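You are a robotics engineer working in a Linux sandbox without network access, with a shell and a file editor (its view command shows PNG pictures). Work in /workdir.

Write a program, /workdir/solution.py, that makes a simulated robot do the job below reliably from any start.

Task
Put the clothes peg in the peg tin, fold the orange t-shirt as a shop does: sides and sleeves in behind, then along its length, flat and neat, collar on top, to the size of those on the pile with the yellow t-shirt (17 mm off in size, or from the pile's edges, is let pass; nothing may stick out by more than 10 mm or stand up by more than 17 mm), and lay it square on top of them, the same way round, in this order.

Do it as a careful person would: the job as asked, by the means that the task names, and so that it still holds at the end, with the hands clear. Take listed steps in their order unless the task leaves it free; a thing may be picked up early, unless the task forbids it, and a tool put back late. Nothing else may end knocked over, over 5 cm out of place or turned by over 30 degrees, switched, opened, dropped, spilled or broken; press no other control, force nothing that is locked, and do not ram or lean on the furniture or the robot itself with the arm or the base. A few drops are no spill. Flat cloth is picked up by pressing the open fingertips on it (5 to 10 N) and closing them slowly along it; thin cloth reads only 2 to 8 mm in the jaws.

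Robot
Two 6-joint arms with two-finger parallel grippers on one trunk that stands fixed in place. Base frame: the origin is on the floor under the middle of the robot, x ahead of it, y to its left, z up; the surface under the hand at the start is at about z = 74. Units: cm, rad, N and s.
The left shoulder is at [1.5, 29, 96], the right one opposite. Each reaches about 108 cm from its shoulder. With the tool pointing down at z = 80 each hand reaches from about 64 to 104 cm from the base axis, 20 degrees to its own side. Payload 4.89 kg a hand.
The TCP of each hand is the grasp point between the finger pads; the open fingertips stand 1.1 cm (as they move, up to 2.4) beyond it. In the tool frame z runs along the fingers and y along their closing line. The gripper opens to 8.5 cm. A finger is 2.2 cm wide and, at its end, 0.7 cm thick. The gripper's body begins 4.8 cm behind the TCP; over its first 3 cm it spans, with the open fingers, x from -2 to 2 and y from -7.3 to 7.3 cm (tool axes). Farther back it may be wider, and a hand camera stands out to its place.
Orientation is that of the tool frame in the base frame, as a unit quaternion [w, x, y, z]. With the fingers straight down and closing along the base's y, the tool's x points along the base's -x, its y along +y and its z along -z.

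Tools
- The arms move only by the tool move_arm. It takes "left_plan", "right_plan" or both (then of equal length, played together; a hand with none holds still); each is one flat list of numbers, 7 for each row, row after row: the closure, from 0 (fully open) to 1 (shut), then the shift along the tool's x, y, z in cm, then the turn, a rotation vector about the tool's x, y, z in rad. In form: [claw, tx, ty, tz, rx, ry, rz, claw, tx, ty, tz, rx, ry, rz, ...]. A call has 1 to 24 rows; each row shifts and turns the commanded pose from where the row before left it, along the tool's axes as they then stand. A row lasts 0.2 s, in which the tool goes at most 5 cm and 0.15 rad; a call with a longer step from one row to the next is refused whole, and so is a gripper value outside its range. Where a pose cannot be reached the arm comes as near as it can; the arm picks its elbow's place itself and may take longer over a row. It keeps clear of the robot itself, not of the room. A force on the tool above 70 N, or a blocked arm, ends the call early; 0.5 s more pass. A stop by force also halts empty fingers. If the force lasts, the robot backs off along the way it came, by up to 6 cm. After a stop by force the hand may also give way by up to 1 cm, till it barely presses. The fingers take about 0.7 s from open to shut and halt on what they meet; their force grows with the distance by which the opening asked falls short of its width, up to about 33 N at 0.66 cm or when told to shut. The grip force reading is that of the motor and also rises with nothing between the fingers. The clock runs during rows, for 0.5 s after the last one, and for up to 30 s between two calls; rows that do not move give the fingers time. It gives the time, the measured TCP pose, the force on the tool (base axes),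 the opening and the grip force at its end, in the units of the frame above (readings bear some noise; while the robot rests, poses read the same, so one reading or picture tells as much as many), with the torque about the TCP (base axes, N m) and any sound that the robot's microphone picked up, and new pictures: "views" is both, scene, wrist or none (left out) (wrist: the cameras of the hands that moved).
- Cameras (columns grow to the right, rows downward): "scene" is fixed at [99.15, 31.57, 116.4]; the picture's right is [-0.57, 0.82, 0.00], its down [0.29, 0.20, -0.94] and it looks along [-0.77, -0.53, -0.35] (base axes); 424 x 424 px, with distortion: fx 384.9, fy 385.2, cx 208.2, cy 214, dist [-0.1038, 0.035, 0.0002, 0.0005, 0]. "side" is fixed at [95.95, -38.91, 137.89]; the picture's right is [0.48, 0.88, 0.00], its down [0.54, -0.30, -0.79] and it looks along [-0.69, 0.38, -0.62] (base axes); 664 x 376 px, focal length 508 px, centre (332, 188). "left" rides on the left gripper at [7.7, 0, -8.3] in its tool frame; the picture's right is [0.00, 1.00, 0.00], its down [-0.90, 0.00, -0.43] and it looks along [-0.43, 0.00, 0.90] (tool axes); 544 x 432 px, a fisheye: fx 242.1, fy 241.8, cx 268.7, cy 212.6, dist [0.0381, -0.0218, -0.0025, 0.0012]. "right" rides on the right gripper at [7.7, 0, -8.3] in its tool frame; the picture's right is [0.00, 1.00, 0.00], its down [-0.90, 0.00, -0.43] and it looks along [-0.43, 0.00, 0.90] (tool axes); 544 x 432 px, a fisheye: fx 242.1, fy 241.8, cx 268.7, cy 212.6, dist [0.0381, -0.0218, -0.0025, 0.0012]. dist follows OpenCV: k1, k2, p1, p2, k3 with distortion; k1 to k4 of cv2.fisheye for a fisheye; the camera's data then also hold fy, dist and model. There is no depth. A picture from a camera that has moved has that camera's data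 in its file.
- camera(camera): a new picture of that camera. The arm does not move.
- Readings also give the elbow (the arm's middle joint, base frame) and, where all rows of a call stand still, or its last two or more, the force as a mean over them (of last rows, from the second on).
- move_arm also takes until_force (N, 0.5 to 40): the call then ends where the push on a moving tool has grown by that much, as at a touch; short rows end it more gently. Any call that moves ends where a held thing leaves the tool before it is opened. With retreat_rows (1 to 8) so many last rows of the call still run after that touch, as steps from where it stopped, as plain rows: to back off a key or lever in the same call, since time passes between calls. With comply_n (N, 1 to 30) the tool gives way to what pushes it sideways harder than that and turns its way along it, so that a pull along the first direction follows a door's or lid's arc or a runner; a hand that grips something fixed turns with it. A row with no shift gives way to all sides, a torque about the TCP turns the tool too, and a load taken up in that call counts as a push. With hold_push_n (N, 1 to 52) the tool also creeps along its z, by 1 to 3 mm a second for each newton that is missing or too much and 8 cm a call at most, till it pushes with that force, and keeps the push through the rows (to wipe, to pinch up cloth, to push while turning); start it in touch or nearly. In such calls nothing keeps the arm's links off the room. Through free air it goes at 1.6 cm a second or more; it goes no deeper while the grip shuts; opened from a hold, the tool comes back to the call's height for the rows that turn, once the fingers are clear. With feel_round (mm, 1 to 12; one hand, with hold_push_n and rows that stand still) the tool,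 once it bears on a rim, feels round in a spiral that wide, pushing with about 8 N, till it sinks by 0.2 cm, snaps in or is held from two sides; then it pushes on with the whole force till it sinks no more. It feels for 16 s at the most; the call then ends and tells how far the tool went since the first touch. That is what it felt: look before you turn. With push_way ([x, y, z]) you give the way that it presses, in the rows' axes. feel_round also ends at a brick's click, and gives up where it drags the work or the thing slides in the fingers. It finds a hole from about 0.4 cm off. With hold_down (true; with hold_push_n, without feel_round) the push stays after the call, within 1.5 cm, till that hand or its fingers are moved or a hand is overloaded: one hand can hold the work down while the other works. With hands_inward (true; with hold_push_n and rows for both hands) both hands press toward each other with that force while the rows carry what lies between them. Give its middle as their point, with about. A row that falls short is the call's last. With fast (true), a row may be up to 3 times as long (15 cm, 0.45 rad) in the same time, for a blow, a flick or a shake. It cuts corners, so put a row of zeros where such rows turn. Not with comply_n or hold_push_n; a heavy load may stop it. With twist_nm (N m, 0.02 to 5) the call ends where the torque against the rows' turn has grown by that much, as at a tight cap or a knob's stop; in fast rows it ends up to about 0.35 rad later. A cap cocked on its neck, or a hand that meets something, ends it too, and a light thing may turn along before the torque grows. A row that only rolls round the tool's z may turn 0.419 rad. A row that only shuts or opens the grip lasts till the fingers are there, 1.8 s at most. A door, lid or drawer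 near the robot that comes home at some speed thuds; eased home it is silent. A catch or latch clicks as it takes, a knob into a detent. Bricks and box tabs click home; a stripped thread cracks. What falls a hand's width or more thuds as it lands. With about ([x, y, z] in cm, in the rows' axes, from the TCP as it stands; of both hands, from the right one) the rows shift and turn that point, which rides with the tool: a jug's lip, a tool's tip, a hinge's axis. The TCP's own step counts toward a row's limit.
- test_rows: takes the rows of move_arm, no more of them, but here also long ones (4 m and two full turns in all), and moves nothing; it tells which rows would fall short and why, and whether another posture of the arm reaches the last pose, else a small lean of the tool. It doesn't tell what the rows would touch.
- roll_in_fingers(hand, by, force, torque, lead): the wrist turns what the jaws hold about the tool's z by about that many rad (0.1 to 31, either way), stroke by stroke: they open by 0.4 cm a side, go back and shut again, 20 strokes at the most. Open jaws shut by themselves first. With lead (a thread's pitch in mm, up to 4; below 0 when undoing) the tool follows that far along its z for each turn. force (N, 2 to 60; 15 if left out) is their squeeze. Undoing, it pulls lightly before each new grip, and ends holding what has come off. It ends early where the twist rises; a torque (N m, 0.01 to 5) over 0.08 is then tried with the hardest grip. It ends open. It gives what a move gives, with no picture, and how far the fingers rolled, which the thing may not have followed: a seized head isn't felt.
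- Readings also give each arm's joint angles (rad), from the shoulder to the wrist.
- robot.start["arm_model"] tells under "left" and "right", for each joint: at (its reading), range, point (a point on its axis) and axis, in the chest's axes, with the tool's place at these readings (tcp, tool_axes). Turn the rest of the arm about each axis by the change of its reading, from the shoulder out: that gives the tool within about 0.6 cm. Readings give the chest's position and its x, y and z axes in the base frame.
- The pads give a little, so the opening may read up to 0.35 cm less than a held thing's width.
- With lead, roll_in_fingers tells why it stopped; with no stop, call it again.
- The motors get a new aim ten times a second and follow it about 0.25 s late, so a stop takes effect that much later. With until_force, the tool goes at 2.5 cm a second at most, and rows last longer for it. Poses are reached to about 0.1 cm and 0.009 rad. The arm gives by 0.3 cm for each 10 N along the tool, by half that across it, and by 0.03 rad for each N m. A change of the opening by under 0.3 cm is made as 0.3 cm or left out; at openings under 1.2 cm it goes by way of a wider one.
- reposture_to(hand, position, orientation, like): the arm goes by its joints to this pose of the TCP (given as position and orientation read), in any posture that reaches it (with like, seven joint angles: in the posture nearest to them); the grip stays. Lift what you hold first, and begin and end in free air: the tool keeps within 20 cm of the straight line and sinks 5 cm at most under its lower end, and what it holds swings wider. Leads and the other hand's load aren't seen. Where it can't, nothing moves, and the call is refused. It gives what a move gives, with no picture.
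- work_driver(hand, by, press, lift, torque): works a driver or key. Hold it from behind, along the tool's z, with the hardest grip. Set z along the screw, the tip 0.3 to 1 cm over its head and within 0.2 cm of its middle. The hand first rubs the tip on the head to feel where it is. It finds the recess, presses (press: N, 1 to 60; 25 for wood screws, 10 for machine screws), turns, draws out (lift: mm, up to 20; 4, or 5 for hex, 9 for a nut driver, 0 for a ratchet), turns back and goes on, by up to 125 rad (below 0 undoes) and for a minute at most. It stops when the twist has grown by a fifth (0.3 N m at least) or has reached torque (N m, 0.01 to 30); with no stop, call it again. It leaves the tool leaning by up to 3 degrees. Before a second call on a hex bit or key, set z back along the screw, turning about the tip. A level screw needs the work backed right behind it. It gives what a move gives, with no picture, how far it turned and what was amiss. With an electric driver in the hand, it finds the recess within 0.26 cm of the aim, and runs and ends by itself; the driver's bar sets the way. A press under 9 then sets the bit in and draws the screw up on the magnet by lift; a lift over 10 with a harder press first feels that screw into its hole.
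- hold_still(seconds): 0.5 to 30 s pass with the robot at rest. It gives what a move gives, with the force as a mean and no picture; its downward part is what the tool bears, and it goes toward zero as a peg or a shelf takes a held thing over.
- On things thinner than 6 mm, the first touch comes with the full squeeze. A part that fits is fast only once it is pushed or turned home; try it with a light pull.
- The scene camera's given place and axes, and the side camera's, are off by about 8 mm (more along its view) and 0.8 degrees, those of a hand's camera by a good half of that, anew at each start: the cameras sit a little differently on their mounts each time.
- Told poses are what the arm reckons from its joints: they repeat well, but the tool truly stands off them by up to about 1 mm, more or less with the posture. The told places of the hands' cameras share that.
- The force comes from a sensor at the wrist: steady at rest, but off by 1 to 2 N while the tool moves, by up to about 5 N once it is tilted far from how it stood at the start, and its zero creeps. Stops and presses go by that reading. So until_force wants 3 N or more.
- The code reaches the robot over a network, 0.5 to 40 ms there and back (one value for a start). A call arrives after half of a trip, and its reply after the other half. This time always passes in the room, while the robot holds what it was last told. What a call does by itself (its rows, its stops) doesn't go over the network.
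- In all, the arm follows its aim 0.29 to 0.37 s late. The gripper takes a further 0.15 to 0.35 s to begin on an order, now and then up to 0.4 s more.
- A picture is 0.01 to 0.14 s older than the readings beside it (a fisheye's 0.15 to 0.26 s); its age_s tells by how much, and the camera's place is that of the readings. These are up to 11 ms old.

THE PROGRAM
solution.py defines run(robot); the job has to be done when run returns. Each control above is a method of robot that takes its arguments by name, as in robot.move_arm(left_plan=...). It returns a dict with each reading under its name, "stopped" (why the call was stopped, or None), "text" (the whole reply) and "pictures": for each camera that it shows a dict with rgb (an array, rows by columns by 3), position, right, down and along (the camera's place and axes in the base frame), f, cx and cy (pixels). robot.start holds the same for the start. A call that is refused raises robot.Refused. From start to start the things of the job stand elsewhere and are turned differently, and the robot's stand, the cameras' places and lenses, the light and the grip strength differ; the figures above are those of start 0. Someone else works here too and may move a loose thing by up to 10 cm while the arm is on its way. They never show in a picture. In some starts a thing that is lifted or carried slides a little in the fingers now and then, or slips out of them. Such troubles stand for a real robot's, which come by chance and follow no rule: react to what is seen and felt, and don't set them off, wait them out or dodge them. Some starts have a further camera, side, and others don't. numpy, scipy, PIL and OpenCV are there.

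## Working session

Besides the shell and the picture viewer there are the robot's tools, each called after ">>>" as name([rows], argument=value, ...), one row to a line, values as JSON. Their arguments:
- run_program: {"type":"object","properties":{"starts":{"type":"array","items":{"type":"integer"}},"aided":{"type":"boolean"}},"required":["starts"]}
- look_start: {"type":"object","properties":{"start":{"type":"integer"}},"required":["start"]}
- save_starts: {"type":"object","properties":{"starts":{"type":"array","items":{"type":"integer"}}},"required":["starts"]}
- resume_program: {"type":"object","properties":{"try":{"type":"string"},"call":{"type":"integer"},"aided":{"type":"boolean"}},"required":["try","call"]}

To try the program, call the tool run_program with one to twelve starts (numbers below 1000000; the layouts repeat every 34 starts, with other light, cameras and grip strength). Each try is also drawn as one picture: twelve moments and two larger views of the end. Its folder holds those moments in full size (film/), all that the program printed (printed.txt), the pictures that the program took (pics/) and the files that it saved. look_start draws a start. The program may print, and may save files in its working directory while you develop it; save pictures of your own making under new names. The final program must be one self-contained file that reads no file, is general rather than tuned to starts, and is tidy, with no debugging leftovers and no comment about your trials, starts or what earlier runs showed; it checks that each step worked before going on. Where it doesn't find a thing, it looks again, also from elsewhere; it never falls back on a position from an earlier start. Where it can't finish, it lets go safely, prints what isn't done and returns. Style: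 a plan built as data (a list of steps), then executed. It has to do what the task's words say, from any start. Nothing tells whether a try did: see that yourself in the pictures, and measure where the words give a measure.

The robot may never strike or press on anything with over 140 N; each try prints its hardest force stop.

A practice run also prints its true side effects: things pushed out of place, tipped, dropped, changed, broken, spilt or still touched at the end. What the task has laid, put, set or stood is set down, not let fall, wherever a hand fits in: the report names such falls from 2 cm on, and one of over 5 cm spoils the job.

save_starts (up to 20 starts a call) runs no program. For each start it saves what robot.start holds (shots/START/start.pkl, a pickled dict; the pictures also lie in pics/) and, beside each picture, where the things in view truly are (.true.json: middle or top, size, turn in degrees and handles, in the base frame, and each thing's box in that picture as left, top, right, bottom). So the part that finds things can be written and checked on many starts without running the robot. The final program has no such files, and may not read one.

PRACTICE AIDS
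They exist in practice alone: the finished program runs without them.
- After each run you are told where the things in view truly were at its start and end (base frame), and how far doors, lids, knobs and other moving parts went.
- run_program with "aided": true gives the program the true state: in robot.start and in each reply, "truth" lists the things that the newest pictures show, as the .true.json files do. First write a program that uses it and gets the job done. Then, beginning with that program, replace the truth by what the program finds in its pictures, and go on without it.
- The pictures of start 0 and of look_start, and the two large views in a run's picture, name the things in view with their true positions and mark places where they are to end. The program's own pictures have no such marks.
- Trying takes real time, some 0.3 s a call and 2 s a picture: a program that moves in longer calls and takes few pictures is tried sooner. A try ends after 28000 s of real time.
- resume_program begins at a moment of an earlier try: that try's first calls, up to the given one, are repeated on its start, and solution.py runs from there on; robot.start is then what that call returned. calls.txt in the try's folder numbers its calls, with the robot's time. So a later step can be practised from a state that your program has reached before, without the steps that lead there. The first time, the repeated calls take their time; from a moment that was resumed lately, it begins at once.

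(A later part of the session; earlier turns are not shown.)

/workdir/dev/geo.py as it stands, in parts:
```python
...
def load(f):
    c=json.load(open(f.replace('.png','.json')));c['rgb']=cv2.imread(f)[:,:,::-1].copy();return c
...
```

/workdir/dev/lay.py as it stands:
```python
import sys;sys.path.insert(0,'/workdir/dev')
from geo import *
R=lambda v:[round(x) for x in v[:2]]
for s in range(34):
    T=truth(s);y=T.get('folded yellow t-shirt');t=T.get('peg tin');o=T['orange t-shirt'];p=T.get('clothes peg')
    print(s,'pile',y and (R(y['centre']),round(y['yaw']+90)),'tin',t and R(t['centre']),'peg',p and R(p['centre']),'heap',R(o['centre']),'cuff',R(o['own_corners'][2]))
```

```bash
cd /workdir; cat src/f_steps.py
```

```text
# ---------------------------------------------------------------- the table and the peg

def survey(bench):
    """Looks the table over with both hand cameras, sets them right against each other and finds the things."""
    def shirt_in(view):
        shape = find_shirt(bench.colours(view, Grid(bench.shirt, 60, 2), TABLE + 3), bench.shirt)
        return shape and shape.centre

    found = [centre for centre in (shirt_in(bench.view(hand)) for hand in HANDS) if centre is not None]
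    bench.shirt = min(found, key=lambda centre: norm(centre - bench.shirt)) if found else bench.search(shirt_in, bench.shirt, "orange shirt")
    stations = [("left", (2, 26), 48, 0), ("left", (0, 8), 34, -100), ("left", (4, 6), 44, 60),
                ("right", (-2, 6), 46, 85), ("right", (12, -16), 48, 0), ("right", (0, -14), 32, -90)]
    pictures = [(hand, bench.look(hand, bench.shirt + offset, height, yaw).picture) for hand, offset, height, yaw in stations]
    bench.mounts = calibrated_mounts(pictures, bench.shirt)
    views = [View(picture, bench.mounts[hand]) for hand, picture in pictures]
    bench.shirt = next(centre for centre in (*map(shirt_in, views[3:]), bench.shirt) if centre is not None)
    bench.edge = find_edge(views, bench.shirt)

    def sought(finder, z, what):
        grid = Grid(bench.edge.world((25, 15)), 42, 4)
        return (finder([bench.colours(view, grid, z) for view in views[:4]])
                or bench.search(lambda view: finder([bench.colours(view, grid, z)]), bench.edge.world((20, 22)), what))

    bench.pile = sought(find_pile, TABLE + 3.4, "pile")
    bench.tin = sought(lambda plans: next(filter(None, map(find_tin, plans)), None), TABLE + 3, "peg tin")
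    bench.peg = sought(lambda plans: find_peg(plans, bench.shirt), TABLE + 1, "clothes peg")
    bench.map_table(views)


def tin_in(bench, view):
    return find_tin(bench.colours(view, Grid(bench.tin.origin, 24, 5), TABLE + 3.5))


def peg_is_in_tin(bench):
    def finder(view):
        tin = tin_in(bench, view)
        if tin is None:
            return None
        bench.tin = tin
        colours = bench.colours(view, Grid(tin.origin, 6, 6), TABLE + 1.4)
        wood = (colours.red > -0.2) & (colours.yellow > -0.05) & (norm(colours.grid.places - tin.origin) < 4.6)
        return colours.grid.area(colours.grid.opened(wood, 0.2)) > 3

    return bench.search(finder, bench.tin.origin, "peg tin", 28)


def take_peg(bench):
    """Picks the peg up, after a last look from close above it; gives the hand that holds it."""
    arms = bench.arms

    def finder(view):
        return find_peg([bench.colours(view, Grid(bench.peg.origin, 24, 6), TABLE + 1)], bench.peg.origin)

    bench.peg = bench.search(finder, bench.peg.origin, "clothes peg", 32, "left")
    for _ in range(4):
        hand = "left" if norm(bench.peg.origin - SHOULDER["left"][:2]) < 88 else "right"
        yaw = (bench.peg.angle + 110) % 180 - 110
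        arms.travel({hand: (*reachable(hand, at(bench.peg.origin, TABLE + 11), pointing_down(yaw)), 4.4),
                     OTHER[hand]: bench.parked(OTHER[hand], bench.peg.origin)}, rest=1)
        aimed, seen = bench.peg, finder(bench.view(hand))
        bench.peg = seen or bench.search(finder, aimed.origin, "clothes peg", 32)
        if seen and norm(seen.origin - aimed.origin) < 1.5:
            break
    else:
        raise Trouble("the clothes peg does not show in one place")
    bench.refuge = bench.peg.origin, 10
    axes = pointing_down(yaw + (bench.peg.angle - yaw + 90) % 180 - 90)
    arms.move({hand: [reachable(hand, at(bench.peg.origin, TABLE + 3), axes)]})
    arms.move({hand: [(at(bench.peg.origin, TABLE + 0.35),)]}, until_force=8)
    arms.move({hand: [(None, None, 0.0)]})
    if not 0.9 < arms.width(hand) < 2.4:
        let_go(arms, {hand: (0, 0)}, 4.4)
        raise Trouble("the peg is not in the jaws")
    arms.move({hand: [(arms.tip(hand) + 9 * UP,)]})
    return hand


def put_peg_in_tin(bench):
    """Sets the peg down on the tin's floor, from corner to corner."""
    arms = bench.arms
    if peg_is_in_tin(bench):
        return
    hand = take_peg(bench)
    for _ in range(4):
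        aimed = bench.tin
        seen = (tin_in(bench, bench.look(hand, aimed.origin, 27, -15 * SIDE[hand], None, park=False))
                or tin_in(bench, bench.look(hand, aimed.origin, 45, 0, None, park=False)))
        if seen is None:
            raise Trouble("the peg tin is not to be seen")
        bench.tin = seen
        if norm(seen.origin - aimed.origin) < 2.5:
            break
    axes = pointing_down((bench.tin.angle + 15 * SIDE[hand]) % 90 - 45 - 15 * SIDE[hand])
    arms.move({hand: [reachable(hand, at(bench.tin.origin, z), axes) for z in (TABLE + 8, TABLE + 5)]})
    arms.move({hand: [(at(bench.tin.origin, TABLE + 0.85),)]}, until_force=5)
    if arms.tip(hand)[2] > TABLE + 2.2:
        raise Trouble("the peg does not get down into the tin")
    let_go(arms, {hand: (0, 0)}, 3.4)


# ---------------------------------------------------------------- spreading the shirt

def loose_end(shape):
    """A bite at the corner of the cloth that sticks out farthest, along its more open side."""
    rays = shape.outline - shape.centre
    corner = np.argmax(norm(rays) + 0.15 * rays @ heading(-60))
    tip = shape.outline[corner]
    sides = []
    for way in (1, -1):
        run = np.roll(shape.outline, -corner, 0)[::way]
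        near, far = (run[np.argmax(norm(run - tip) * (np.arange(len(run)) > 0) > cm)] for cm in (4, 6.5))
        along = unit(near - tip)
        sides.append((norm(far - shape.centre), Bite(tip + 4.0 * along + 1.9 * way * across(along), -along, -40)))
    return max(sides, key=lambda side: side[0])[1]


def stretch_out(bench, shape):
    """Draws the shirt out by a loose end, takes the end that trails, and lays it down taut over the table's edge."""
    arms = bench.arms
    line = bench.room_for([(-4, 13), (10, 14), (25, 12), (45, 4)], [Task(["left"], (0, 7), ASIDE), Task(["right"], (43, 0), None)],
                          (-90, -80, -70), (2, 4))
    pinch(arms, {"right": loose_end(shape)}, 4.2)
    axes = pointing_down(line.angle)
    arms.move({"right": [reachable("right", at(arms.tip("right"), TABLE + 24), arms.axes("right"))]})
    arms.travel({"right": reachable("right", at(line.origin, TABLE + 50), axes)}, rest=3)
    arms.move({"right": [reachable("right", at(line.world((ahead, 0)), TABLE + height), axes)
                         for ahead, height in ((0, 43), (21.5, 23), (43, 3.5))]})
    check_held(arms, ["right"])
    view = bench.look("left", line.world((-3, 3)), 40, line.angle, park=False)
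    trail = find_shirt(bench.colours(view, Grid(line.origin, 26, 6), TABLE + 0.8), line.world((8, 0)))
    if trail is None:
        raise Trouble("the trailing end of the shirt is not to be seen")
    local = line.local(trail.outline)
    end = trail.outline[np.argmin(local[:, 0] + np.maximum(0, 4 - local[:, 1]) * 2)]
    pinch(arms, {"left": Bite(end + 2.0 * line.ahead - 2.1 * line.left, line.left, line.angle)}, 4.2)

    lay = bench.room_for([(0, 17), (16, 17), (22, 24), (28, 23), (39, 19)], both_hands(0, 22) + both_hands(37, 15),
                         (0, 5, -5, 10), (-4, -4))
    span = Span(arms)
    span.half = min(span.half, 20.4)
    span.move([(span.frame, TABLE + 22), (lay.moved(8), TABLE + 38), (lay, TABLE + 38)])
    span.tauten(21.8)
    span.move([(lay, TABLE + 30), (lay.moved(13), TABLE + 26), (lay.moved(28), TABLE + 11.6)])
    span.half = 15
    span.move([(lay.moved(37), TABLE + 1.5)])
    let_go(arms, dict.fromkeys(HANDS, (0, 0)), 4.2)
    bench.shirt = lay.world((24, 0))


def lay_by_hem(bench, shape, hem):
    """Lifts the shirt by both corners of its hem and lays it where the hands can fold it."""
    arms = bench.arms
    tasks = (both_hands(-2, 15) + both_hands(40, 15) + [Task(HANDS, (40, 15 * way), ASIDE) for way in (1, -1)]
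             + both_hands(41.5, 7.5, AHEAD) + both_hands(0.5, 7.5) + both_hands(18.5, 7.5, AHEAD))
    lay = bench.room_for([NECK_POINT, SHOULDER_POINT, (11, 22), (18, 24), (20, BODY_HALF), (SHIRT_LENGTH, BODY_HALF)], tasks,
                         (0, -10, *range(10, 71, 10)), (2, 20))
    upright = np.sign(hem.left[1])
    bites = {}
    for hand in HANDS:
        way = upright * SIDE[hand]
        side = hem.local(shape.edge(hem.world((-4, 0)), way * hem.left))[1] - way * 1.4
        anchor = shape.edge(hem.world((-8, side)), hem.ahead) - 2.2 * hem.ahead
        bites[hand] = Bite(anchor, hem.ahead, bearing(upright * hem.ahead) - lay.angle - 1)
    pinch(arms, bites, 3.2)
    span = Span(arms)
    hang = lay.moved(-2)
    span.move([(Frame(span.frame.origin - 4 * hem.ahead, span.frame.angle), TABLE + 8), (hang.moved(14), TABLE + 31),
               (hang.moved(4), TABLE + 45.5), (hang, TABLE + 45.5)])
    span.tauten(BODY_HALF + 1)
    span.half -= 0.6
    span.move([(hang, TABLE + 39), (lay.moved(34), TABLE + 6), (lay.moved(40.3), TABLE + 0.7)], rest=1)
    let_go(arms, dict.fromkeys(HANDS, 3 * lay.ahead))
    bench.shirt = lay.world((21, 0))


MOST_LAYS = 4


def spread_shirt(bench):
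    """Brings the shirt to lie flat and face down, with its hem away from the robot."""
    laid = False
    for _ in range(MOST_LAYS):
        shape = bench.see_shirt()
        axis, hem = find_flat_shirt(shape), find_hem(shape)
        if laid and axis is not None and not shape.face_up:
            bench.axis = axis
            return
        laid = hem is not None
        if laid:
            lay_by_hem(bench, shape, hem)
        else:
            stretch_out(bench, shape)
    raise Trouble("the shirt does not get flat")


# ---------------------------------------------------------------- folding

def fold_over(bench, anchor, outward, crease, draw, height):
    """Pinches an edge and lays it over a crease so far beside the shirt's middle line, drawn toward the collar by so much."""
    arms, axis = bench.arms, bench.axis
    hand = bench.nearer_hand(anchor)
    arms.travel({OTHER[hand]: bench.parked(OTHER[hand], axis.world((20, 0)))})
    pinch(arms, {hand: Bite(anchor, outward, axis.angle)}, 2.8)
    along, aside = axis.local(anchor)
    target = axis.world((along - draw, 2 * crease - aside))
    middle, spoke = (anchor + target) / 2, (anchor - target) / 2
    yaw = yaw_of(arms.axes(hand))
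    mirror = yaw + (2 * (axis.angle - yaw) + 90) % 180 - 90
    arms.move({hand: [reachable(hand, at(middle + spoke * np.cos(angle), TABLE + np.interp(angle, (0, np.pi), (0.6, height))
                                         + 0.9 * norm(spoke) * np.sin(angle)), pointing_down(yaw if angle < 1.5 else mirror))
                      for angle in np.radians([30, 60, 90, 120, 150, 180])]}, step=3, rest=1)
    check_held(arms, [hand])
    return hand


def fold_side(bench, way):
    """Folds a side in by its corner of the hem."""
    axis, shape = bench.axis, bench.see_shirt()
    outward = way * axis.left
    anchor = shape.edge(axis.world((SHIRT_LENGTH - 3, 0)), outward) - 2.0 * outward
    anchor = shape.edge(anchor - 8 * axis.ahead, axis.ahead) - 2.4 * axis.ahead
    hand = fold_over(bench, anchor, outward, way * (bench.pile.width / 2 - HEM_IN), -0.3, 1.1)
    let_go(bench.arms, {hand: -1.5 * outward}, rise=0.3)


HEM_IN, SLEEVE_BITE, SLEEVE_DRAW, SLEEVE_IN, STRIP_IN = 1.7, 3.3, 2.5, 1.8, 0.4


def fold_sleeve(bench, way):
    """Folds a sleeve in by its outer edge, near the armpit's end of it, and draws it on till the shoulder is narrow enough."""
    arms, axis, shape = bench.arms, bench.axis, bench.see_shirt()
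    local = axis.local(shape.outline) * (1, way)
    local = local[local[:, 0] < 25]
    station = np.clip(local[local[:, 1] > local[:, 1].max() - 4.5, 0].max() - SLEEVE_BITE, 11, 16.5)
    ends = [shape.edge(axis.world((station + shift, 0)), way * axis.left) for shift in (-1.2, 0, 1.2)]
    outward = unit(way * axis.left + np.clip(way * (ends[0] - ends[2]) @ axis.left / 2.4, -0.2, 0.4) * axis.ahead)
    half = bench.pile.width / 2
    hand = fold_over(bench, ends[1] - 2.0 * outward, outward, way * (half - SLEEVE_IN), SLEEVE_DRAW, 1.2 if way > 0 else 1.9)
    middle = axis.world((8, 4 * way))
    shoulder = find_shirt(bench.colours(bench.view(hand), Grid(middle, 16, 6), TABLE + 1.6), middle)
    excess = shoulder and (way * axis.local(shoulder.outline)[:, 1])[axis.local(shoulder.outline)[:, 0] < 11].max() - (half - STRIP_IN)
    log("excess", excess)
    if excess and excess > 0.2:
        arms.move({hand: [(arms.tip(hand) - at(min(excess, 0.9) * (1.5 * way * axis.left + 0.6 * axis.ahead), 0),)]}, step=2)
    let_go(arms, {hand: -1.5 * way * axis.left}, rise=0.3)


def folded_in(bench, way, stations, spare):
    """Whether a side of the shirt is no wider than the pile, with so much to spare, at stations along it."""
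    reach = half_widths(bench.see_shirt(TABLE + 0.8), bench.axis, stations, [way])
    return bench.pile.width / 2 - 4.5 < reach.min() and reach.max() < bench.pile.width / 2 + spare


HEM_BITE, HEM_SHORT, PACKET_BITE = 2.0, -1.1, 3.5


def twin_bites(anchors, axis):
    """Bites for both hands at the far end of something that lies along an axis, with their cameras outward."""
    return {hand: Bite(anchors[hand], axis.ahead, axis.angle - 90 * SIDE[hand]) for hand in HANDS}


def fold_length(bench):
    """Takes the hem in both hands and lays it over to the collar."""
    arms = bench.arms
    shape = bench.see_shirt(TABLE + 0.9)
    axis = straightened(shape, bench.axis, (7, 10, 13, 16, 30, 34, 38))
    axis = axis.moved(axis.local(shape.outline)[:, 0].min() - NECK_POINT[0])
    aside = max(half_widths(shape, axis, [SHIRT_LENGTH - 2.5]).mean() - 2.2, 4.6)
    anchors = {hand: shape.edge(axis.world((30, SIDE[hand] * aside)), axis.ahead) - HEM_BITE * axis.ahead for hand in HANDS}
    pinch(arms, twin_bites(anchors, axis), HEM_BITE + 1.2, 0.3)
    span = Span(arms)
    span.half = norm(anchors["left"] - anchors["right"]) / 2 + 0.2
    start, end = axis.local(span.frame.origin)[0], HEM_SHORT + HEM_BITE
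    middle, radius = (start + end) / 2, (start - end) / 2
    span.move([(axis.moved(middle + radius * np.cos(angle)), TABLE + 1.5 + 0.6 * radius * np.sin(angle))
               for angle in np.radians([30, 60, 90, 120, 150])] + [(axis.moved(end), TABLE + 1.8)], step=3.5, rest=1)
    let_go(arms, dict.fromkeys(HANDS, -2.5 * axis.ahead))
    bench.axis, bench.shirt = axis, axis.world((10, 0))


def bounds(shape, frame):
    """The least and the greatest coordinates of a silhouette in a frame."""
    local = frame.local(shape.outline)
    return np.array([local.min(0), local.max(0)])


def has_pile_size(bench):
    shape = bench.see_shirt(TABLE + 1.1)
    size = np.ptp(bounds(shape, straightened(shape, bench.axis, (6, 9, 12, 15, 18))), axis=0)
    return (np.abs(size - (bench.pile.length, bench.pile.width)) < 2.2).all()


# ---------------------------------------------------------------- the pile

def lay_on_pile(bench):
    """Lifts the packet by its fold and lays it on the pile toward the robot, which turns it face up."""
    arms = bench.arms
    shape = bench.see_shirt(TABLE + 1.1)
    bench.see_pile()
    axis = straightened(shape, bench.axis, (6, 9, 12, 15, 18))
    if abs(bench.axis.local(axis.world((12, 0)))[1]) < 1.5:
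        axis = bench.axis
    fold = np.mean([axis.local(shape.edge(axis.world((10, aside)), axis.ahead))[0] for aside in (-5, 0, 5)])
    length = fold - bounds(shape, axis)[0, 0] + 1.3
    grip = axis.moved(fold - PACKET_BITE)
    pinch(arms, twin_bites({hand: grip.world((0, 6.5 * SIDE[hand])) for hand in HANDS}, axis), PACKET_BITE + 1.5, 0.4)
    span = Span(arms)
    span.half = 6.65
    span.move([(grip.moved(-1.5), TABLE + 7), (grip.moved(-10.5), TABLE + 18), (grip.moved(-13.5), TABLE + 22),
               (grip.moved(-11.5), TABLE + 27)], step=3.5)
    for _ in range(3):
        pile, top = bench.pile.frame, bench.pile.top
        span.move([(pile.moved(length / 2), top + length - 1.5)], step=4, rest=1)
        seen = bench.pile_in(bench.view("left"))
        if seen is None or norm(seen.frame.origin - pile.origin) < 2:
            break
        bench.pile = seen
    span.move([(pile.moved(length / 2 - 2.5), top + length - 6), (pile.moved(7.0 - length / 2), top + 3.8),
               (pile.moved(3.8 - length / 2), top + 1.1)], step=3, rest=1)
    let_go(arms, dict.fromkeys(HANDS, -3.5 * pile.ahead), rise=0.3)
    bench.shirt = pile.origin


def lies_square(bench):
    shape = bench.see_shirt(bench.pile.top + 1.6)
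    off = bounds(shape, bench.pile.frame) - np.outer((-0.5, 0.5), (bench.pile.length, bench.pile.width))
    return shape.face_up and np.abs(off).max() < 2.0


def relief(bench):
    """Places on the packet, and their heights."""
    centre = bench.pile.frame.origin
    views = [bench.look(bench.nearer_hand(centre), centre + (0, aside), 31) for aside in (-6, 6)]
    grid = Grid(centre, 17, 8)
    shape = find_shirt(bench.colours(views[0], grid, bench.pile.top + 2), centre)
    if shape is None:
        raise Trouble("the shirt is not on the pile")
    inside = shape.depths > 1.0
    return grid.places[inside], height_map(views, grid, bench.pile.top + np.arange(0, 6.5, 0.1))[inside]


def pat_flat(bench):
    """Presses the highest parts of the packet down with the fingertips."""
    arms, hand = bench.arms, bench.nearer_hand(bench.pile.frame.origin)
    axes = pointing_down(bench.pile.frame.angle)
    for enough in (0.6, 1.1):
        places, heights = relief(bench)
        lofts = heights - np.median(heights)
        if np.percentile(lofts, 99) < enough:
            return
        for _ in range(4):
            if lofts.max() < 0.5:
                break
            spot = places[lofts > lofts.max() - 0.15]
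            spot = spot[np.argmin(norm(spot - np.median(spot, 0)))]
            above = reachable(hand, at(spot, heights.max() + 1.5), axes)
            arms.travel({hand: (above[0] + 2 * UP, above[1], 1.4)})
            arms.move({hand: [above]})
            arms.move({hand: [(at(spot, bench.pile.top + 0.8),)]}, step=0.5, until_force=6)
            arms.move({hand: [(above[0] + 2 * UP,)]}, step=2)
            lofts[norm(places - spot) < 4] = 0


# ---------------------------------------------------------------- the plan

def set_down(bench):
    """Lays whatever the hands hold down on the table, and opens them."""
    arms, (place, height) = bench.arms, bench.refuge
    carrier = next(filter(arms.holds, HANDS[::-1]), None)
    for hand in HANDS:
        if hand != carrier:
            let_go(arms, {hand: (0, 0)}, 4.2)
            arms.travel({hand: bench.parked(hand, place)})
    if carrier:
        axes = pointing_down(yaw_of(arms.axes(carrier)))
        arms.move({carrier: [reachable(carrier, at(xy, TABLE + z), axes)
                             for xy, z in ((arms.tip(carrier), height), (place, height), (place, 6))]})
        arms.move({carrier: [(at(place, TABLE + 0.4),)]}, until_force=4)
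        let_go(arms, {carrier: (0, 0)}, 4.2)


# A step's action is followed by its check, if it has one. Where either fails, the plan goes on from the step named as fallback.
Step = namedtuple("Step", "aim action check fallback")
SPREAD = "spread the shirt face down"
PLAN = [
    Step("find the things on the table", survey, None, None),
    Step("put the peg in the tin", put_peg_in_tin, peg_is_in_tin, None),
    Step(SPREAD, spread_shirt, None, None),
    *(Step(f"fold the {name} side in", partial(fold_side, way=way),
           partial(folded_in, way=way, stations=(38, 40), spare=1.2), SPREAD) for name, way in SIDE.items()),
    *(Step(f"fold the {name} sleeve in", partial(fold_sleeve, way=way),
           partial(folded_in, way=way, stations=range(5, 40, 2), spare=2.0), SPREAD) for name, way in SIDE.items()),
    Step("fold the shirt along its length", fold_length, has_pile_size, SPREAD),
    Step("lay the shirt square on the pile", lay_on_pile, lies_square, SPREAD),
    Step("pat the shirt flat", pat_flat, lies_square, SPREAD),
]
MOST_SETBACKS = 8


def succeeds(bench, aim, action, check=None):
    """Does an action and checks it; one that only missed its hold is repeated at once."""
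    for _ in range(2):
        try:
            action(bench)
            if check and not check(bench):
                raise Trouble("the result is not as it should be")
            return True
        except Trouble as trouble:
            print(f"Could not {aim}: {trouble}.")
            if not isinstance(trouble, Missed):
                break
    return False


def run(robot):
    bench = Bench(robot)
    aims = [step.aim for step in PLAN]
    index = setbacks = 0
    while index < len(PLAN) and setbacks < MOST_SETBACKS:
        aim, action, check, fallback = PLAN[index]
        if succeeds(bench, aim, action, check):
            index += 1
        else:
            setbacks += 1
            index = aims.index(fallback or aim)
            succeeds(bench, "set down what the hands hold", set_down)
    print("Done." if index == len(PLAN) else "Not done: " + "; ".join(aims[index:]) + ".")
```

```bash
cd /workdir; cat dev/tail.py dev/x0.py dev/mk.sh; ls dev; python3 dev/lay.py 2>/dev/null | head -50
```

```text
# ================= dev harness
import os, pickle, time, sys, traceback
LOG=open('log.txt','a',buffering=1)
def log(*a): print(*a,file=LOG)
def variant(tag):
    os.makedirs('/tmp/var',exist_ok=True)
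    for i in range(99):
        try: os.mkdir(f'/tmp/var/{tag}{i}'); return i
        except FileExistsError: pass
def r1(x,n=1): return np.round(np.asarray(x,float),n).tolist()
def fmt(x):
    if isinstance(x,Frame): return f'F({r1(x.origin)},{x.angle:.1f})'
    if isinstance(x,Pile): return f'P({fmt(x.frame)},{r1(x[1:])})'
    if isinstance(x,Shape): return f'S({r1(x.centre)},{x.area:.0f}{",UP" if x.face_up else ""})'
    if isinstance(x,Bite): return f'B({r1(x.anchor)},out{bearing(x.outward):.0f})'
    if isinstance(x,np.ndarray) and x.shape==(3,3): return f'yaw{yaw_of(x):.0f},lean{np.degrees(np.arccos(min(1,-x[2,2]))):.0f}'
    if isinstance(x,np.ndarray): return str(r1(x,2)) if x.size<13 else ''
    if isinstance(x,dict): return '{'+' '.join(f'{k[0]}:{fmt(v)}' for k,v in x.items())+'}'
    if isinstance(x,(tuple,list)): return '('+' '.join(map(fmt,x))+')' if len(x)<5 else ''
    if isinstance(x,(float,np.floating)): return f'{x:.2f}'
    if isinstance(x,(str,int,bool,np.bool_,type(None))): return str(x)
    return ''
class Spy:
    def __init__(s,r): s.r=r; s.start=r.start; s.Refused=r.Refused; s.n=0; s.last=r.start; s.truth={}; s.note(r.start); s.k=0; s.stack=[]; s.bench=None
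    def note(s,r):
        for t in r.get('truth') or []:
            if 'centre' in t: s.truth[t['name']]=t
        if 'left_position' in r: s.last=r
    def __getattr__(s,name):
        def f(**kw):
            r=getattr(s.r,name)(**kw); s.note(r)
            if name!='test_rows': s.n+=1
            for l in r['text'].split('\n'):
                if l and not l.startswith(('clock','left_','right_','chest','left joints','right joints','pictures','stops so far')) and name!='camera': log('TXT',s.n,l[:200])
            if name=='camera':
                p=dict(r['pictures'][kw['camera']]); s.k+=1; tag='-'.join(x[:11] for x in s.stack[:2]); f=f"p{s.k:02d}_{tag}_{kw['camera'][0]}"
                p['truth']=dict(s.truth); p['reading']={k:v for k,v in s.last.items() if k not in('pictures','text','truth','arm_model')}
                b=s.bench;p['mount']=b.mounts.get(kw['camera']);p['edge']=(b.edge.origin,b.edge.angle);p['shirt']=b.shirt;p['pile']=b.pile and pack(b.pile);p['axis']=b.axis and (b.axis.origin,b.axis.angle)
                p['rgb']=cv2.imencode('.png',p['rgb'])[1];pickle.dump(p,open(f+'.pkl','wb'));log('  '*len(s.stack),'pic',f)
            return r
        return f
    def show(s):
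        r=s.last;t=s.truth.get('orange t-shirt')
        return ' '.join(f"{h[0]}:z{r[h+'_position'][2]-2.4:.1f} w{r[h+'_gripper_width']}" for h in HANDS)+(f" T{t['own_corners']} n{t['neck']} top{t['top_z']} o{t['lies_open']}".replace(', ',',') if t else '')
SPY=None
def traced(f,quiet=False):
    def g(*a,**k):
        if not quiet: log('  '*len(SPY.stack)+f'[{SPY.n}] {SPY.last["clock"]}s',f.__name__,*[x for x in map(fmt,a) if x]);SPY.stack.append(f.__name__)
        try: r=f(*a,**k)
        except Trouble as e: log('  '*len(SPY.stack),'TROUBLE in',f.__name__,e);raise
        finally:
            if not quiet: SPY.stack.pop()
        if quiet: log('  '*len(SPY.stack),f.__name__,'->',fmt(r))
        elif f.__name__ in('pinch','let_go'): log('  '*len(SPY.stack),'   ',SPY.show())
        elif f.__name__=='tauten': log('  '*len(SPY.stack),'    half',round(a[0].half,2))
        return r
    g.__name__=f.__name__;g.__doc__=f.__doc__;return g
def trace(robot):
    global SPY
    SPY=Spy(robot);G=globals()
    if G.get('_traced'): return SPY
    G['_traced']=1
    for n in LOUD:
        if n in G: G[n]=traced(G[n])
    for n in QUIET:
        if n in G: G[n]=traced(G[n],True)
    Span.tauten=traced(Span.tauten);Bench.room_for=traced(Bench.room_for,True);Bench.see_shirt=traced(Bench.see_shirt,True)
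    init=Bench.__init__
    def init2(s,r): init(s,r);SPY.bench=s
    Bench.__init__=init2
    return SPY
LOUD='survey put_peg_in_tin take_peg spread_shirt stretch_out lay_by_hem swap_hem fold_side fold_sleeve fold_over fold_length lay_on_pile pat_flat pinch let_go set_down relief shift_pile turn_over'.split()
QUIET='calibrated_mounts find_edge find_tin find_peg find_pile find_flat_shirt peg_is_in_tin loose_end straightened easiest_axes half_widths folded_in has_pile_size lies_square'.split()
def pack(v):
    if isinstance(v,Frame): return ('F',v.origin,v.angle)
    if isinstance(v,Pile): return ('P',pack(v.frame),*v[1:])
    if isinstance(v,Grid): return ('G',v.origin+70)
    return ('V',v)
def unpack(v):
    return Frame(*v[1:]) if v[0]=='F' else Pile(unpack(v[1]),*v[2:]) if v[0]=='P' else Grid(v[1],70,2) if v[0]=='G' else v[1]
def snapshot(b,i):
    pickle.dump({k:pack(v) for k,v in vars(b).items() if k not in('arms','last_look')},open(f'state{SPY.n:03d}_{i}.st','wb'))
def restore(b,f):
    for k,v in pickle.load(open(f,'rb')).items(): setattr(b,k,unpack(v))
RUN=run;PLAN0=list(PLAN)
def again(f):
    if f is None: return None
    return partial(globals()[f.func.__name__],**f.keywords) if isinstance(f,partial) else globals()[f.__name__]
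def play(robot,state=None,stop=None,end=True,most=None):
    """the real executor, traced; state = 'run/stateNNN_i' resumes at step i"""
    global MOST_SETBACKS
    spy=trace(robot);first=int(state.split('_')[-1]) if state else 0;skip=set(range(first));log(time.time())
    if most: MOST_SETBACKS=most
    def wrapped(i,st):
        def act(b):
            if i==0 and state: restore(b,f'/workdir/runs/{state}.st')
            if i in skip: return
            log(f'== {i} {st.aim}');snapshot(b,i);again(st.action)(b)
        def chk(b):
            if i in skip: skip.discard(i);return True
            return again(st.check)(b) if st.check else True
        return st._replace(action=act,check=chk)
    PLAN[:]=[wrapped(i,st) for i,st in enumerate(PLAN0)][:stop]
    RUN(spy);b=spy.bench;snapshot(b,99)
    if end and stop is None and b.pile and norm(b.shirt-b.pile.frame.origin)<8: endlook(b)
    return b
def measure(b,view):
    F=b.pile.frame;s=find_shirt(b.colours(view,Grid(F.origin,22,8),79.4),F.origin);loc=F.local(s.outline)
    H=half_widths(s,F,[-8,-4,0,4,7]);back=[F.local(s.edge(F.world((0,a)),-F.ahead))[0] for a in(6,0,-6)];front=[loc[w*loc[:,1]>0,0].max() for w in(1,-1)]
    m=f"x {loc[:,0].min():.1f}..{loc[:,0].max():.1f} y {loc[:,1].min():.1f}..{loc[:,1].max():.1f} size {np.ptp(loc[:,0]):.1f}x{np.ptp(loc[:,1]):.1f}"
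    print(m);log('MEASURE',m,'| L',r1(H[:,0]),'R',r1(H[:,1]),'back',r1(back),'front',r1(front))
def sidelook(b,c,h,ang,d=26,z=81.5):
    ax=leaned(pointing_down(ang),45,heading(ang));tip=at(c-d*heading(ang),z)-ax@CAMERA
    b.arms.travel({h:(*(tip+12*UP,ax),8.5),OTHER[h]:b.parked(OTHER[h],c)});b.arms.move({h:[(tip,)]},rest=1);b.view(h);b.arms.move({h:[(tip+12*UP,)]})
def endlook(b,side=False):
    SPY.stack=['end'];c=b.pile.frame;h=b.nearer_hand(c.origin);measure(b,b.last_look[1] if b.last_look[0] is b.arms.reading else b.look(h,c.origin,40,0));q=np.percentile(relief(b)[1],[50,95,99.5]);print('relief',r1(q));log('RELIEF',r1(q))
    if side: sidelook(b,c.origin,'right',90+c.angle)
def resumed(robot,state):
    b=Bench(trace(robot));restore(b,f'/workdir/runs/{state}.st');log(time.time());return b
def guarded(f):
    def run(robot):
        try: f(robot)
        except Exception as e: log(traceback.format_exc());print('FAILED',repr(e))
        log(time.time())
    return run
def stereo(b,c):
    h=b.nearer_hand(c);SPY.stack=['stereo']
    for o in (-6,6): b.look(h,c+(0,o),27+4*(norm(c-b.pile.frame.origin)<5),0)
    SPY.stack=[]
def cam(b,names=('scene',)):
    for n in names:
        try: b.arms.robot.camera(camera=n)
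        except b.arms.robot.Refused: pass
@guarded
def run(robot):
    global set_down
    set_down=lambda b:0
    play(robot,most=1)
cd /workdir; cat src/*.py dev/tail.py "$@" > solution.py; python3 -m py_compile solution.py
big.py
big2.py
coll.py
core.py
crop.py
devlib.py
dry.py
e1.py
e2.py
e3.py
e4.py
e5.py
e6.py
e7.py
e8.py
e9.py
ends.py
endv.py
fake.py
fin.py
fm.py
free.py
geo.py
lay.py
lays.py
lg.sh
lib0.py
link.sh
m.jpg
m0.jpg
m1.jpg
m12.jpg
m18.jpg
m2.jpg
m2.py
m24.jpg
m3.py
m30.jpg
m6.jpg
mk.sh
mo.py
mont.py
mounts.py
place.py
place2.py
place3.py
place4.py
prim.py
prof.py
pv.py
seq.py
seq2.py
src_old1
st.py
strip.py
sub.py
summ.py
t.py
t_cal.py
tail.py
tops.py
x0.py
x1.py
x10.py
x11.py
x12.py
x13.py
x14.py
x2.py
x3.py
x4.py
x5.py
x6.py
x7.py
x8.py
x9.py
0 pile ([76, 4], 24) tin [46, 9] peg [48, -8] heap [54, -20] cuff [60, -29]
1 pile ([61, 13], 28) tin [38, 26] peg [36, 7] heap [52, -10] cuff [55, -21]
2 pile ([77, 0], -25) tin [46, 16] peg [48, -10] heap [60, -21] cuff [63, -31]
3 pile ([67, 0], 14) tin [38, 19] peg [37, -4] heap [53, -20] cuff [54, -31]
4 pile ([84, 7], -14) tin [61, 18] peg [60, -8] heap [76, -21] cuff [83, -29]
5 pile ([66, 8], -10) tin [43, 20] peg [41, 1] heap [59, -21] cuff [64, -31]
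6 pile ([78, 10], -16) tin [48, 25] peg [50, 0] heap [61, -15] cuff [64, -25]
7 pile ([66, 1], -4) tin [41, 9] peg [47, -4] heap [50, -25] cuff [53, -36]
8 pile ([85, 18], 8) tin [62, 30] peg [60, 3] heap [80, -10] cuff [84, -20]
9 pile ([67, 0], -15) tin [44, 13] peg [47, -6] heap [46, -24] cuff [53, -32]
10 pile None tin [68, 14] peg [66, 1] heap [72, -23] cuff [74, -34]
11 pile ([63, -3], 26) tin [40, 7] peg [41, -9] heap [54, -26] cuff [59, -35]
12 pile ([67, 11], 25) tin [38, 22] peg [45, 5] heap [51, -12] cuff [54, -22]
13 pile ([70, 9], 14) tin None peg [43, 3] heap [55, -11] cuff [60, -21]
14 pile ([78, 6], 11) tin [52, 19] peg [56, 8] heap [66, -25] cuff [67, -36]
15 pile ([90, 26], 10) tin [61, 39] peg [73, 31] heap [73, 6] cuff [77, -4]
16 pile None tin [56, 15] peg [61, -2] heap [70, -20] cuff [78, -28]
17 pile ([74, 2], 1) tin [49, 14] peg [47, -8] heap [51, -22] cuff [57, -31]
18 pile ([72, 9], 11) tin [44, 17] peg [48, 4] heap [52, -21] cuff [57, -31]
19 pile ([81, -3], -11) tin [54, 15] peg [51, -9] heap [71, -26] cuff [76, -36]
20 pile None tin [74, 8] peg [70, -10] heap [86, -30] cuff [92, -38]
21 pile ([68, -7], -8) tin [37, 9] peg [45, -7] heap [45, -35] cuff [54, -42]
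22 pile ([65, 2], 23) tin [39, 15] peg [44, -4] heap [52, -23] cuff [61, -30]
23 pile ([59, 2], 11) tin [37, 18] peg [36, 7] heap [55, -22] cuff [60, -32]
24 pile ([65, 9], -11) tin [36, 20] peg [42, -2] heap [51, -19] cuff [55, -30]
25 pile None tin [64, 49] peg [68, 30] heap [70, 15] cuff [77, 6]
26 pile ([88, 16], -4) tin [56, 34] peg [69, 25] heap [70, 0] cuff [74, -10]
27 pile ([63, 5], 8) tin [36, 12] peg [40, -7] heap [46, -30] cuff [49, -40]
28 pile ([82, 3], 19) tin [52, 12] peg [50, -6] heap [66, -19] cuff [71, -29]
29 pile ([82, -2], 29) tin [52, 8] peg [52, -3] heap [62, -32] cuff [65, -42]
30 pile ([62, 13], -4) tin None peg [35, 19] heap [45, -4] cuff [50, -13]
31 pile None tin [78, 26] peg [86, 9] heap [87, -19] cuff [92, -29]
32 pile ([88, 18], -8) tin [65, 25] peg [68, 13] heap [82, -13] cuff [85, -24]
33 pile ([58, 14], 0) tin [36, 21] peg [36, 1] heap [44, -13] cuff [52, -20]
```

```bash
cd /workdir; cat dev/coll.py dev/x13.py; cat dev/place4.py dev/fm.py dev/sub.py; ls runs/037_start208 | head -60; ls -d runs/03[6-9]* runs/040*
```

```text
exec(open('/workdir/dev/mounts.py').read());import re
D=L('/workdir/runs/036_start0/probe.pk')
def seg(p,q,r,s):
    t=np.linspace(0,1,25)[:,None];a=p+t*(q-p);b=r+t*(s-r);return norm(a[:,None]-b[None]).min()
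def pts(h,tip,ax):
    w=tip-(HAND_LENGTH+FINGER_TIP)*ax[:,2];v=w-SHOULDER[h];out=heading(bearing(v)+SIDE[h]*np.degrees(np.arcsin(WRIST_OFFSET/norm(v[:2]))))
    link=unit(np.cross(ax[:,2],at(across(out),0)));i=w-WRIST_LINK*link
    return dict(tip=tip,fl=tip-17*ax[:,2],w=w,i=i,j=i+SIDE[h]*WRIST_OFFSET*at(across(out),0))
n=0
for st,t in D:
    rows=[int(x) for x in re.findall(r'short: row (\d+)',t)];k=min(rows)-2 if rows else None
    s=[pts(h,*st[h][k if k is not None else -1][:2]) for h in HANDS];l,r=s
    d=lambda a,b:seg(l[a[0]],l[a[1]],r[b[0]],r[b[1]])
    H,W,Lk,O=('tip','fl'),('fl','w'),('w','i'),('i','j')
    v=[norm(l['tip']-r['tip']),d(H,H),d(W,W),min(d(W,Lk),d(Lk,W)),d(Lk,Lk),min(d(O,W),d(W,O),d(O,Lk),d(Lk,O))]
    if k is not None: print('HIT',k,np.round(v,1),l['tip'].round())
    else: n+=1;globals().setdefault('ok',[]).append(v)
print(n,np.min(ok,0),np.percentile(ok,5,axis=0))
ok=np.array(ok);print(np.histogram(ok[:,4],[0,2,4,6,7,8,9,10,12,15,40]))
hit=[bool(re.findall(r'short: row',t)) for _,t in D];print(np.flatnonzero(hit))
for nm,sel in(('hit',np.array(hit)),('no',~np.array(hit))):
    X=[]
    for (st,t),s in zip(D,sel):
        if s:
            l,r=[pts(h,*st[h][-1][:2]) for h in HANDS];X.append([seg(l['w'],l['i'],r['w'],r['i']),norm(l['i']-r['i']),norm(l['w']-r['w']),norm(l['j']-r['j'])])
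    print(nm,np.percentile(X,[0,10,50,90,100],axis=0).T)
@guarded
def run(robot):
    b=Bench(trace(robot));A=b.arms;rng=np.random.default_rng(0);out=[]
    A.travel({h:(at((60,22*SIDE[h]),105),pointing_down(-40*SIDE[h]*0)) for h in HANDS})
    t0=time.time()
    while len(out)<420 and time.time()-t0<500:
        c=np.array([rng.uniform(32,95),rng.uniform(-55,25)]);z=rng.choice([75,75,85,99]);F=Frame(c,rng.uniform(-30,65))
        lean={h:rng.uniform(-12,32) for h in HANDS};flip={'left':rng.choice([-90,-90,90]),'right':rng.choice([-90,90])}
        try:
            st={h:[(*reachable(h,at(F.world((0,SIDE[h]*s/2)),z),leaned(pointing_down(F.angle+flip[h]),lean[h],-SIDE[h]*F.left)),0.0) for s in np.arange(30,3,-1.3)] for h in HANDS}
        except Trouble: continue
        if any(abs(posture(h,*s[:2])[1])>150 for h in HANDS for s in st[h]): continue
        mid={h:((A.tip(h)+st[h][0][0])/2,pointing_down((F.angle+flip[h])/2),0.0) for h in HANDS}
        ch={h:[(*A.aim[h],0.0),mid[h]]+st[h] for h in HANDS}
        try: r=robot.test_rows(**{h+'_plan':[float(v) for a,b_ in zip(ch[h],ch[h][1:]) for v in A.row(a,b_)] for h in HANDS})
        except robot.Refused as e: log('refused',e);continue
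        out.append((st,r['text']))
    pickle.dump(out,open('probe.pk','wb'));print(len(out),time.time()-t0);log(out[0][1]);log(out[1][1]);log({k:v for k,v in r.items() if k!='text'})
exec(open('/workdir/dev/place.py').read().split("if __name__")[0])
AHEAD,ASIDE=(1,0),(0,1)
def both(point,closing=None): return [([hand],(point[0],SIDE[hand]*point[1]),closing) for hand in HANDS]
def either(point,closing): return [(HANDS,(point[0],way*point[1]),closing) for way in(1,-1)]
FP=[NECK_POINT,SHOULDER_POINT,(11,22),CUFF_BOTTOM,ARMPIT,(SHIRT_LENGTH,BODY_HALF)]
T=both((-3,15))+both((40.4,15))+either((40,15),ASIDE)+both((41.5,5.5),AHEAD)+both((.5,5.5))+both((18.5,6.5),AHEAD)
out=[]
for run in FAR+['025_start103','025_start113','025_start109','030_start137','030_start176']:
    b=B(run);g=Grid(b.edge.world((25,0)),48,3.3);im=np.zeros((g.size,g.size,3),np.uint8);cnt=np.zeros(im.shape[:2])+1e9
    M=last_mounts(run)
    for f in pics(run,'p0[3-8]*'):
        p=P(f);v=View(p,M[f[-5]]);a,ok=v.plan(g,TABLE);d=norm(g.places-v.position[:2])/(v.position[2]-TABLE);t=ok&(d<cnt);im[t]=a[t];cnt[t]=d[t]
    t0=time.time();lay=b.room_for(FP,T,[0,-10,*range(10,61,10)],(2,20));dt=time.time()-t0
    draw(im,g,lay.world(SHIRT_OUTLINE),(255,0,0))
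    c=b.room_for([(0, 17), (16, 17), (22, 24), (28, 23), (39, 19)],both((0,22))+both((37,15)),(0,5,-5,10),(-4,-4));draw(im,g,c.world(mirrored([(0, 17), (16, 17), (22, 24), (28, 23), (39, 19)])),(0,0,255))
    l=b.room_for([(-4, 13), (10, 14), (25, 12), (45, 4)], [(["left"], (0, 7),ASIDE), (["right"], (43, 0),None)],(-90, -80, -70), (2,4));draw(im,g,l.world(mirrored([(-4, 13), (10, 14), (25, 12), (45, 4)])),(0,160,0))
    print(int(run[9:])%34,lay.origin.round(),round(lay.angle),np.round([min(strain(h,lay.world(p),None if c_ is None else lay.world(c_)-lay.origin) for h in hs) for hs,p,c_ in T],1),round(dt,1))
    out.append(label(up(im),f'{int(run[9:])%34} E{b.edge.origin[0]:.1f}'))
mont(out,5)
# fm.py RUN... : free map with things
exec(open('/workdir/dev/mounts.py').read())
out=[]
for run in sys.argv[1:]:
    S=L(sorted(glob.glob(f'/workdir/runs/{run}/state*_2.st'))[0]);G=Grid(S['area'][1],70,2);free=S['free'][1];im=np.zeros(free.shape+(3,),np.float32);n=0
    for f in pics(run)[2:8]:
        p=P(f);v=View(p,S['mounts'][1][f[-5]=='l' and 'left' or 'right']);a,ok=v.plan(G,74);w=(ok/(1+(norm(G.places-v.position[:2])/20)**4))[...,None];im+=a*w;n=n+w
    im=im/(n+1e-9);im[~free]*=(.5,.5,1);out.append(label(up(np.uint8(im)),run))
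mont(out,min(4,len(out)))
def sub(p,*pairs):
    p='/workdir/'+p;s=open(p).read()
    for a,b in zip(pairs[::2],pairs[1::2]):
        assert s.count(a)==1,(a,s.count(a));s=s.replace(a,b)
    open(p,'w').write(s)
def between(p,a,b,new):
    p='/workdir/'+p;s=open(p).read();i=s.index(a);j=s.index(b,i) if b else len(s);open(p,'w').write(s[:i]+new+s[j:])
calls.txt
film
film.png
log.txt
p01_survey_l.pkl
p02_survey_r.pkl
p03_survey_l.pkl
p04_survey_l.pkl
p05_survey_l.pkl
p06_survey_r.pkl
p07_survey_r.pkl
p08_survey_r.pkl
p09_put_peg_in__l.pkl
p10_put_peg_in_-take_peg_l.pkl
p11_put_peg_in_-take_peg_l.pkl
p12_put_peg_in__l.pkl
p13__l.pkl
p14_spread_shir_r.pkl
p15_spread_shir-stretch_out_l.pkl
p16_spread_shir_r.pkl
p17_spread_shir_r.pkl
p18__r.pkl
p19__r.pkl
p20__r.pkl
p21__r.pkl
p22__r.pkl
p23_lay_on_pile_l.pkl
p24_lay_on_pile_l.pkl
p25__l.pkl
p26_pat_flat-relief_l.pkl
p27_pat_flat-relief_l.pkl
p28_pat_flat-relief_l.pkl
p29_pat_flat-relief_l.pkl
p30_pat_flat-relief_l.pkl
p31_pat_flat-relief_l.pkl
p32__l.pkl
p33_end_l.pkl
pics
printed.txt
solution.py
state000_0.st
state014_1.st
state032_2.st
state076_3.st
state086_4.st
state098_5.st
state108_6.st
state118_7.st
state128_8.st
state143_9.st
state205_99.st
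runs/036_start0
runs/037_start205
runs/037_start207
runs/037_start208
runs/037_start214
runs/038_start208
runs/039_start241
runs/039_start246
runs/039_start257
runs/039_start264
runs/039_start268
runs/039_start271
runs/040_start280
runs/040_start286
runs/040_start288
runs/040_start293
runs/040_start302
runs/040_start304
```

```bash
cd /workdir; tail -12 runs/040_start288/log.txt | cut -c1-260; cat runs/040_start288/printed.txt; tail -12 runs/039_start268/log.txt | cut -c1-260; tail -8 runs/040_start293/log.txt | cut -c1-260; cat dev/mounts.py; python3 - <<'E'
import pickle,collections,re
D=pickle.load(open('/workdir/runs/036_start0/probe.pk','rb'))
print(collections.Counter(re.sub(r'[\d.]+','N',t)[:330] for _,t in D).most_common(8))
E
```

```text
   find_flat_shirt -> None
  [64] 131.4s lay_by_hem S([65.3, -30.2],992) F([50.0, -30.1],-179.0)
     room_for -> F([62.7, -51.7],60.0)
    [64] 131.4s pinch {l:B([52.6, -15.3],out-179) r:B([53.0, -44.8],out-179)} 3.20
       easiest_axes -> {l:yaw-89,lean0 r:yaw-89,lean0}
         l:z74.2 w0.2 r:z74.2 w0.2
TXT 70 left hand out of reach, approached as far as the arm can: row 15 (row 15: the arm would meet the other arm; short by 3.0 cm and 0.07 rad)
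TXT 70 right hand out of reach, approached as far as the arm can: row 15 (row 15: the arm would meet the other arm; short by 2.1 cm and 0.0 rad)
     TROUBLE in lay_by_hem a move ended early: out of reach
   TROUBLE in spread_shirt a move ended early: out of reach
[70] 148.7s <lambda>
1798432746.2689157
Could not spread the shirt face down: a move ended early: out of reach.
Not done: spread the shirt face down; fold the left side in; fold the right side in; fold the left sleeve in; fold the right sleeve in; fold the shirt along its length; lay the shirt square on the pile; pat the shirt flat.
         l:z104.0 w8.48 r:z74.3 w0.65
     pic p15_spread_shir-stretch_out_l
    [44] 95.4s pinch {l:B([46.4, -7.9],out9)} 4.20
       easiest_axes -> {l:yaw-81,lean0}
         l:z74.4 w0.65 r:z77.5 w0.65
     room_for -> F([23.0, -39.9],-1.0)
TXT 49 left hand out of reach, approached as far as the arm can: row 13 (row 13: the arm would meet the other arm; short by 1.0 cm and 0.035 rad)
TXT 49 right hand out of reach, approached as far as the arm can: row 13 (row 13: the arm would meet the other arm; short by 0.7 cm and 0.017 rad)
     TROUBLE in stretch_out a move ended early: out of reach
   TROUBLE in spread_shirt a move ended early: out of reach
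[49] 106.7s <lambda>
1798430988.2706213
   straightened -> F([50.8, -46.2],18.5)
   half_widths -> [[7.9, 7.4]]
  [131] 247.3s pinch {l:B([87.7, -28.1],out19) r:B([91.6, -38.3],out19)} 3.20 0.30
     TROUBLE in easiest_axes the left hand cannot pinch at [ 88. -28.]
     TROUBLE in pinch the left hand cannot pinch at [ 88. -28.]
   TROUBLE in fold_length the left hand cannot pinch at [ 88. -28.]
[131] 247.3s <lambda>
1798433021.5758822
import sys,time;sys.path.insert(0,'/workdir/dev')
from geo import *
for f in sorted(glob.glob('/workdir/src/*.py')): exec(compile(open(f).read(),f,'exec'))
np.set_printoptions(precision=2,suppress=True,linewidth=200)
def mont(out,c,f='/workdir/dev/m.jpg'):
    out=list(out)
    while len(out)%c: out.append(out[0]*0)
    cv2.imwrite(f,np.vstack([np.hstack(out[i:i+c]) for i in range(0,len(out),c)]),[1,88])
def up(im): return np.ascontiguousarray(im[::-1,::-1,::-1])
def draw(im,G,pts,col=(0,0,255),closed=True):
    cv2.polylines(im,[np.int32((np.asarray(pts)-G.origin)*G.per_cm*8)[:,::-1].copy()],closed,col,1,cv2.LINE_AA,3)
def label(im,t):
    for i,l in enumerate(t.split('\n')):
        cv2.putText(im,l,(3,13+14*i),0,.42,(0,0,0),3);cv2.putText(im,l,(3,13+14*i),0,.42,(255,255,255),1)
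    return im
def L(f): return pickle.load(open(f,'rb'))
def P(f):
    p=L(f);p['rgb']=cv2.imdecode(p['rgb'],-1);return p
def pics(run,pat='p*'): return sorted(glob.glob(f'/workdir/runs/{run}/{pat}.pkl'))
def raw(fs,c=3,k=.6): mont([label(cv2.resize(P(f)['rgb'][:,:,::-1],None,fx=k,fy=k,interpolation=cv2.INTER_AREA),f.split('/')[-2][-6:]+' '+f.split('/')[-1][:-4]) for f in fs],c)
def last_mounts(run):
    M={}
    for f in pics(run): M[f[-5]]=L(f)['mount']
    return M
[('every row is in reach', 392), ('left hand would fall short: row N (row N: the arm would meet the other arm; short by N cm and N rad; another posture of the arm reaches the last pose)', 15), ('left hand would fall short: row N, N (row N: the arm would meet the other arm; short by N cm and N rad; another posture of the arm reaches the last pose)\nright hand would fall short: row N, N (row N: the arm would meet the other arm; short by N cm and N rad; another posture of the arm reaches the last pose)', 3), ('right hand would fall short: row N (row N: the arm would meet the other arm; short by N cm and N rad; another posture of the arm reaches the last pose)', 2), ('left hand would fall short: row N (row N: the arm would meet the other arm; short by N cm and N rad; another posture of the arm reaches the last pose)\nright hand would fall short: row N, N (row N: the arm would meet the other arm; short by N cm and N rad; another posture of the arm reaches the last pose)', 2), ('left hand would fall short: row N, N (row N: the arm would meet the other arm; short by N cm and N rad; another posture of the arm reaches the last pose)\nright hand would fall short: row N (row N: the arm would meet the other arm; short by N cm and N rad; another posture of the arm reaches the last pose)', 1), ('left hand would fall short: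 row N (row N: the arm would meet the other arm; short by N cm and N rad; no clear posture reaches the last pose from here; it does with the tool turned by [N, -N, -N] rad about the base axes)', 1), ('left hand would fall short: row N, N, N (row N: the arm would meet the other arm; short by N cm and N rad; another posture of the arm reaches the last pose)\nright hand would fall short: row N (row N: the arm would meet the other arm; short by N cm and N rad; another posture of the arm reaches the last pose)', 1)]
```

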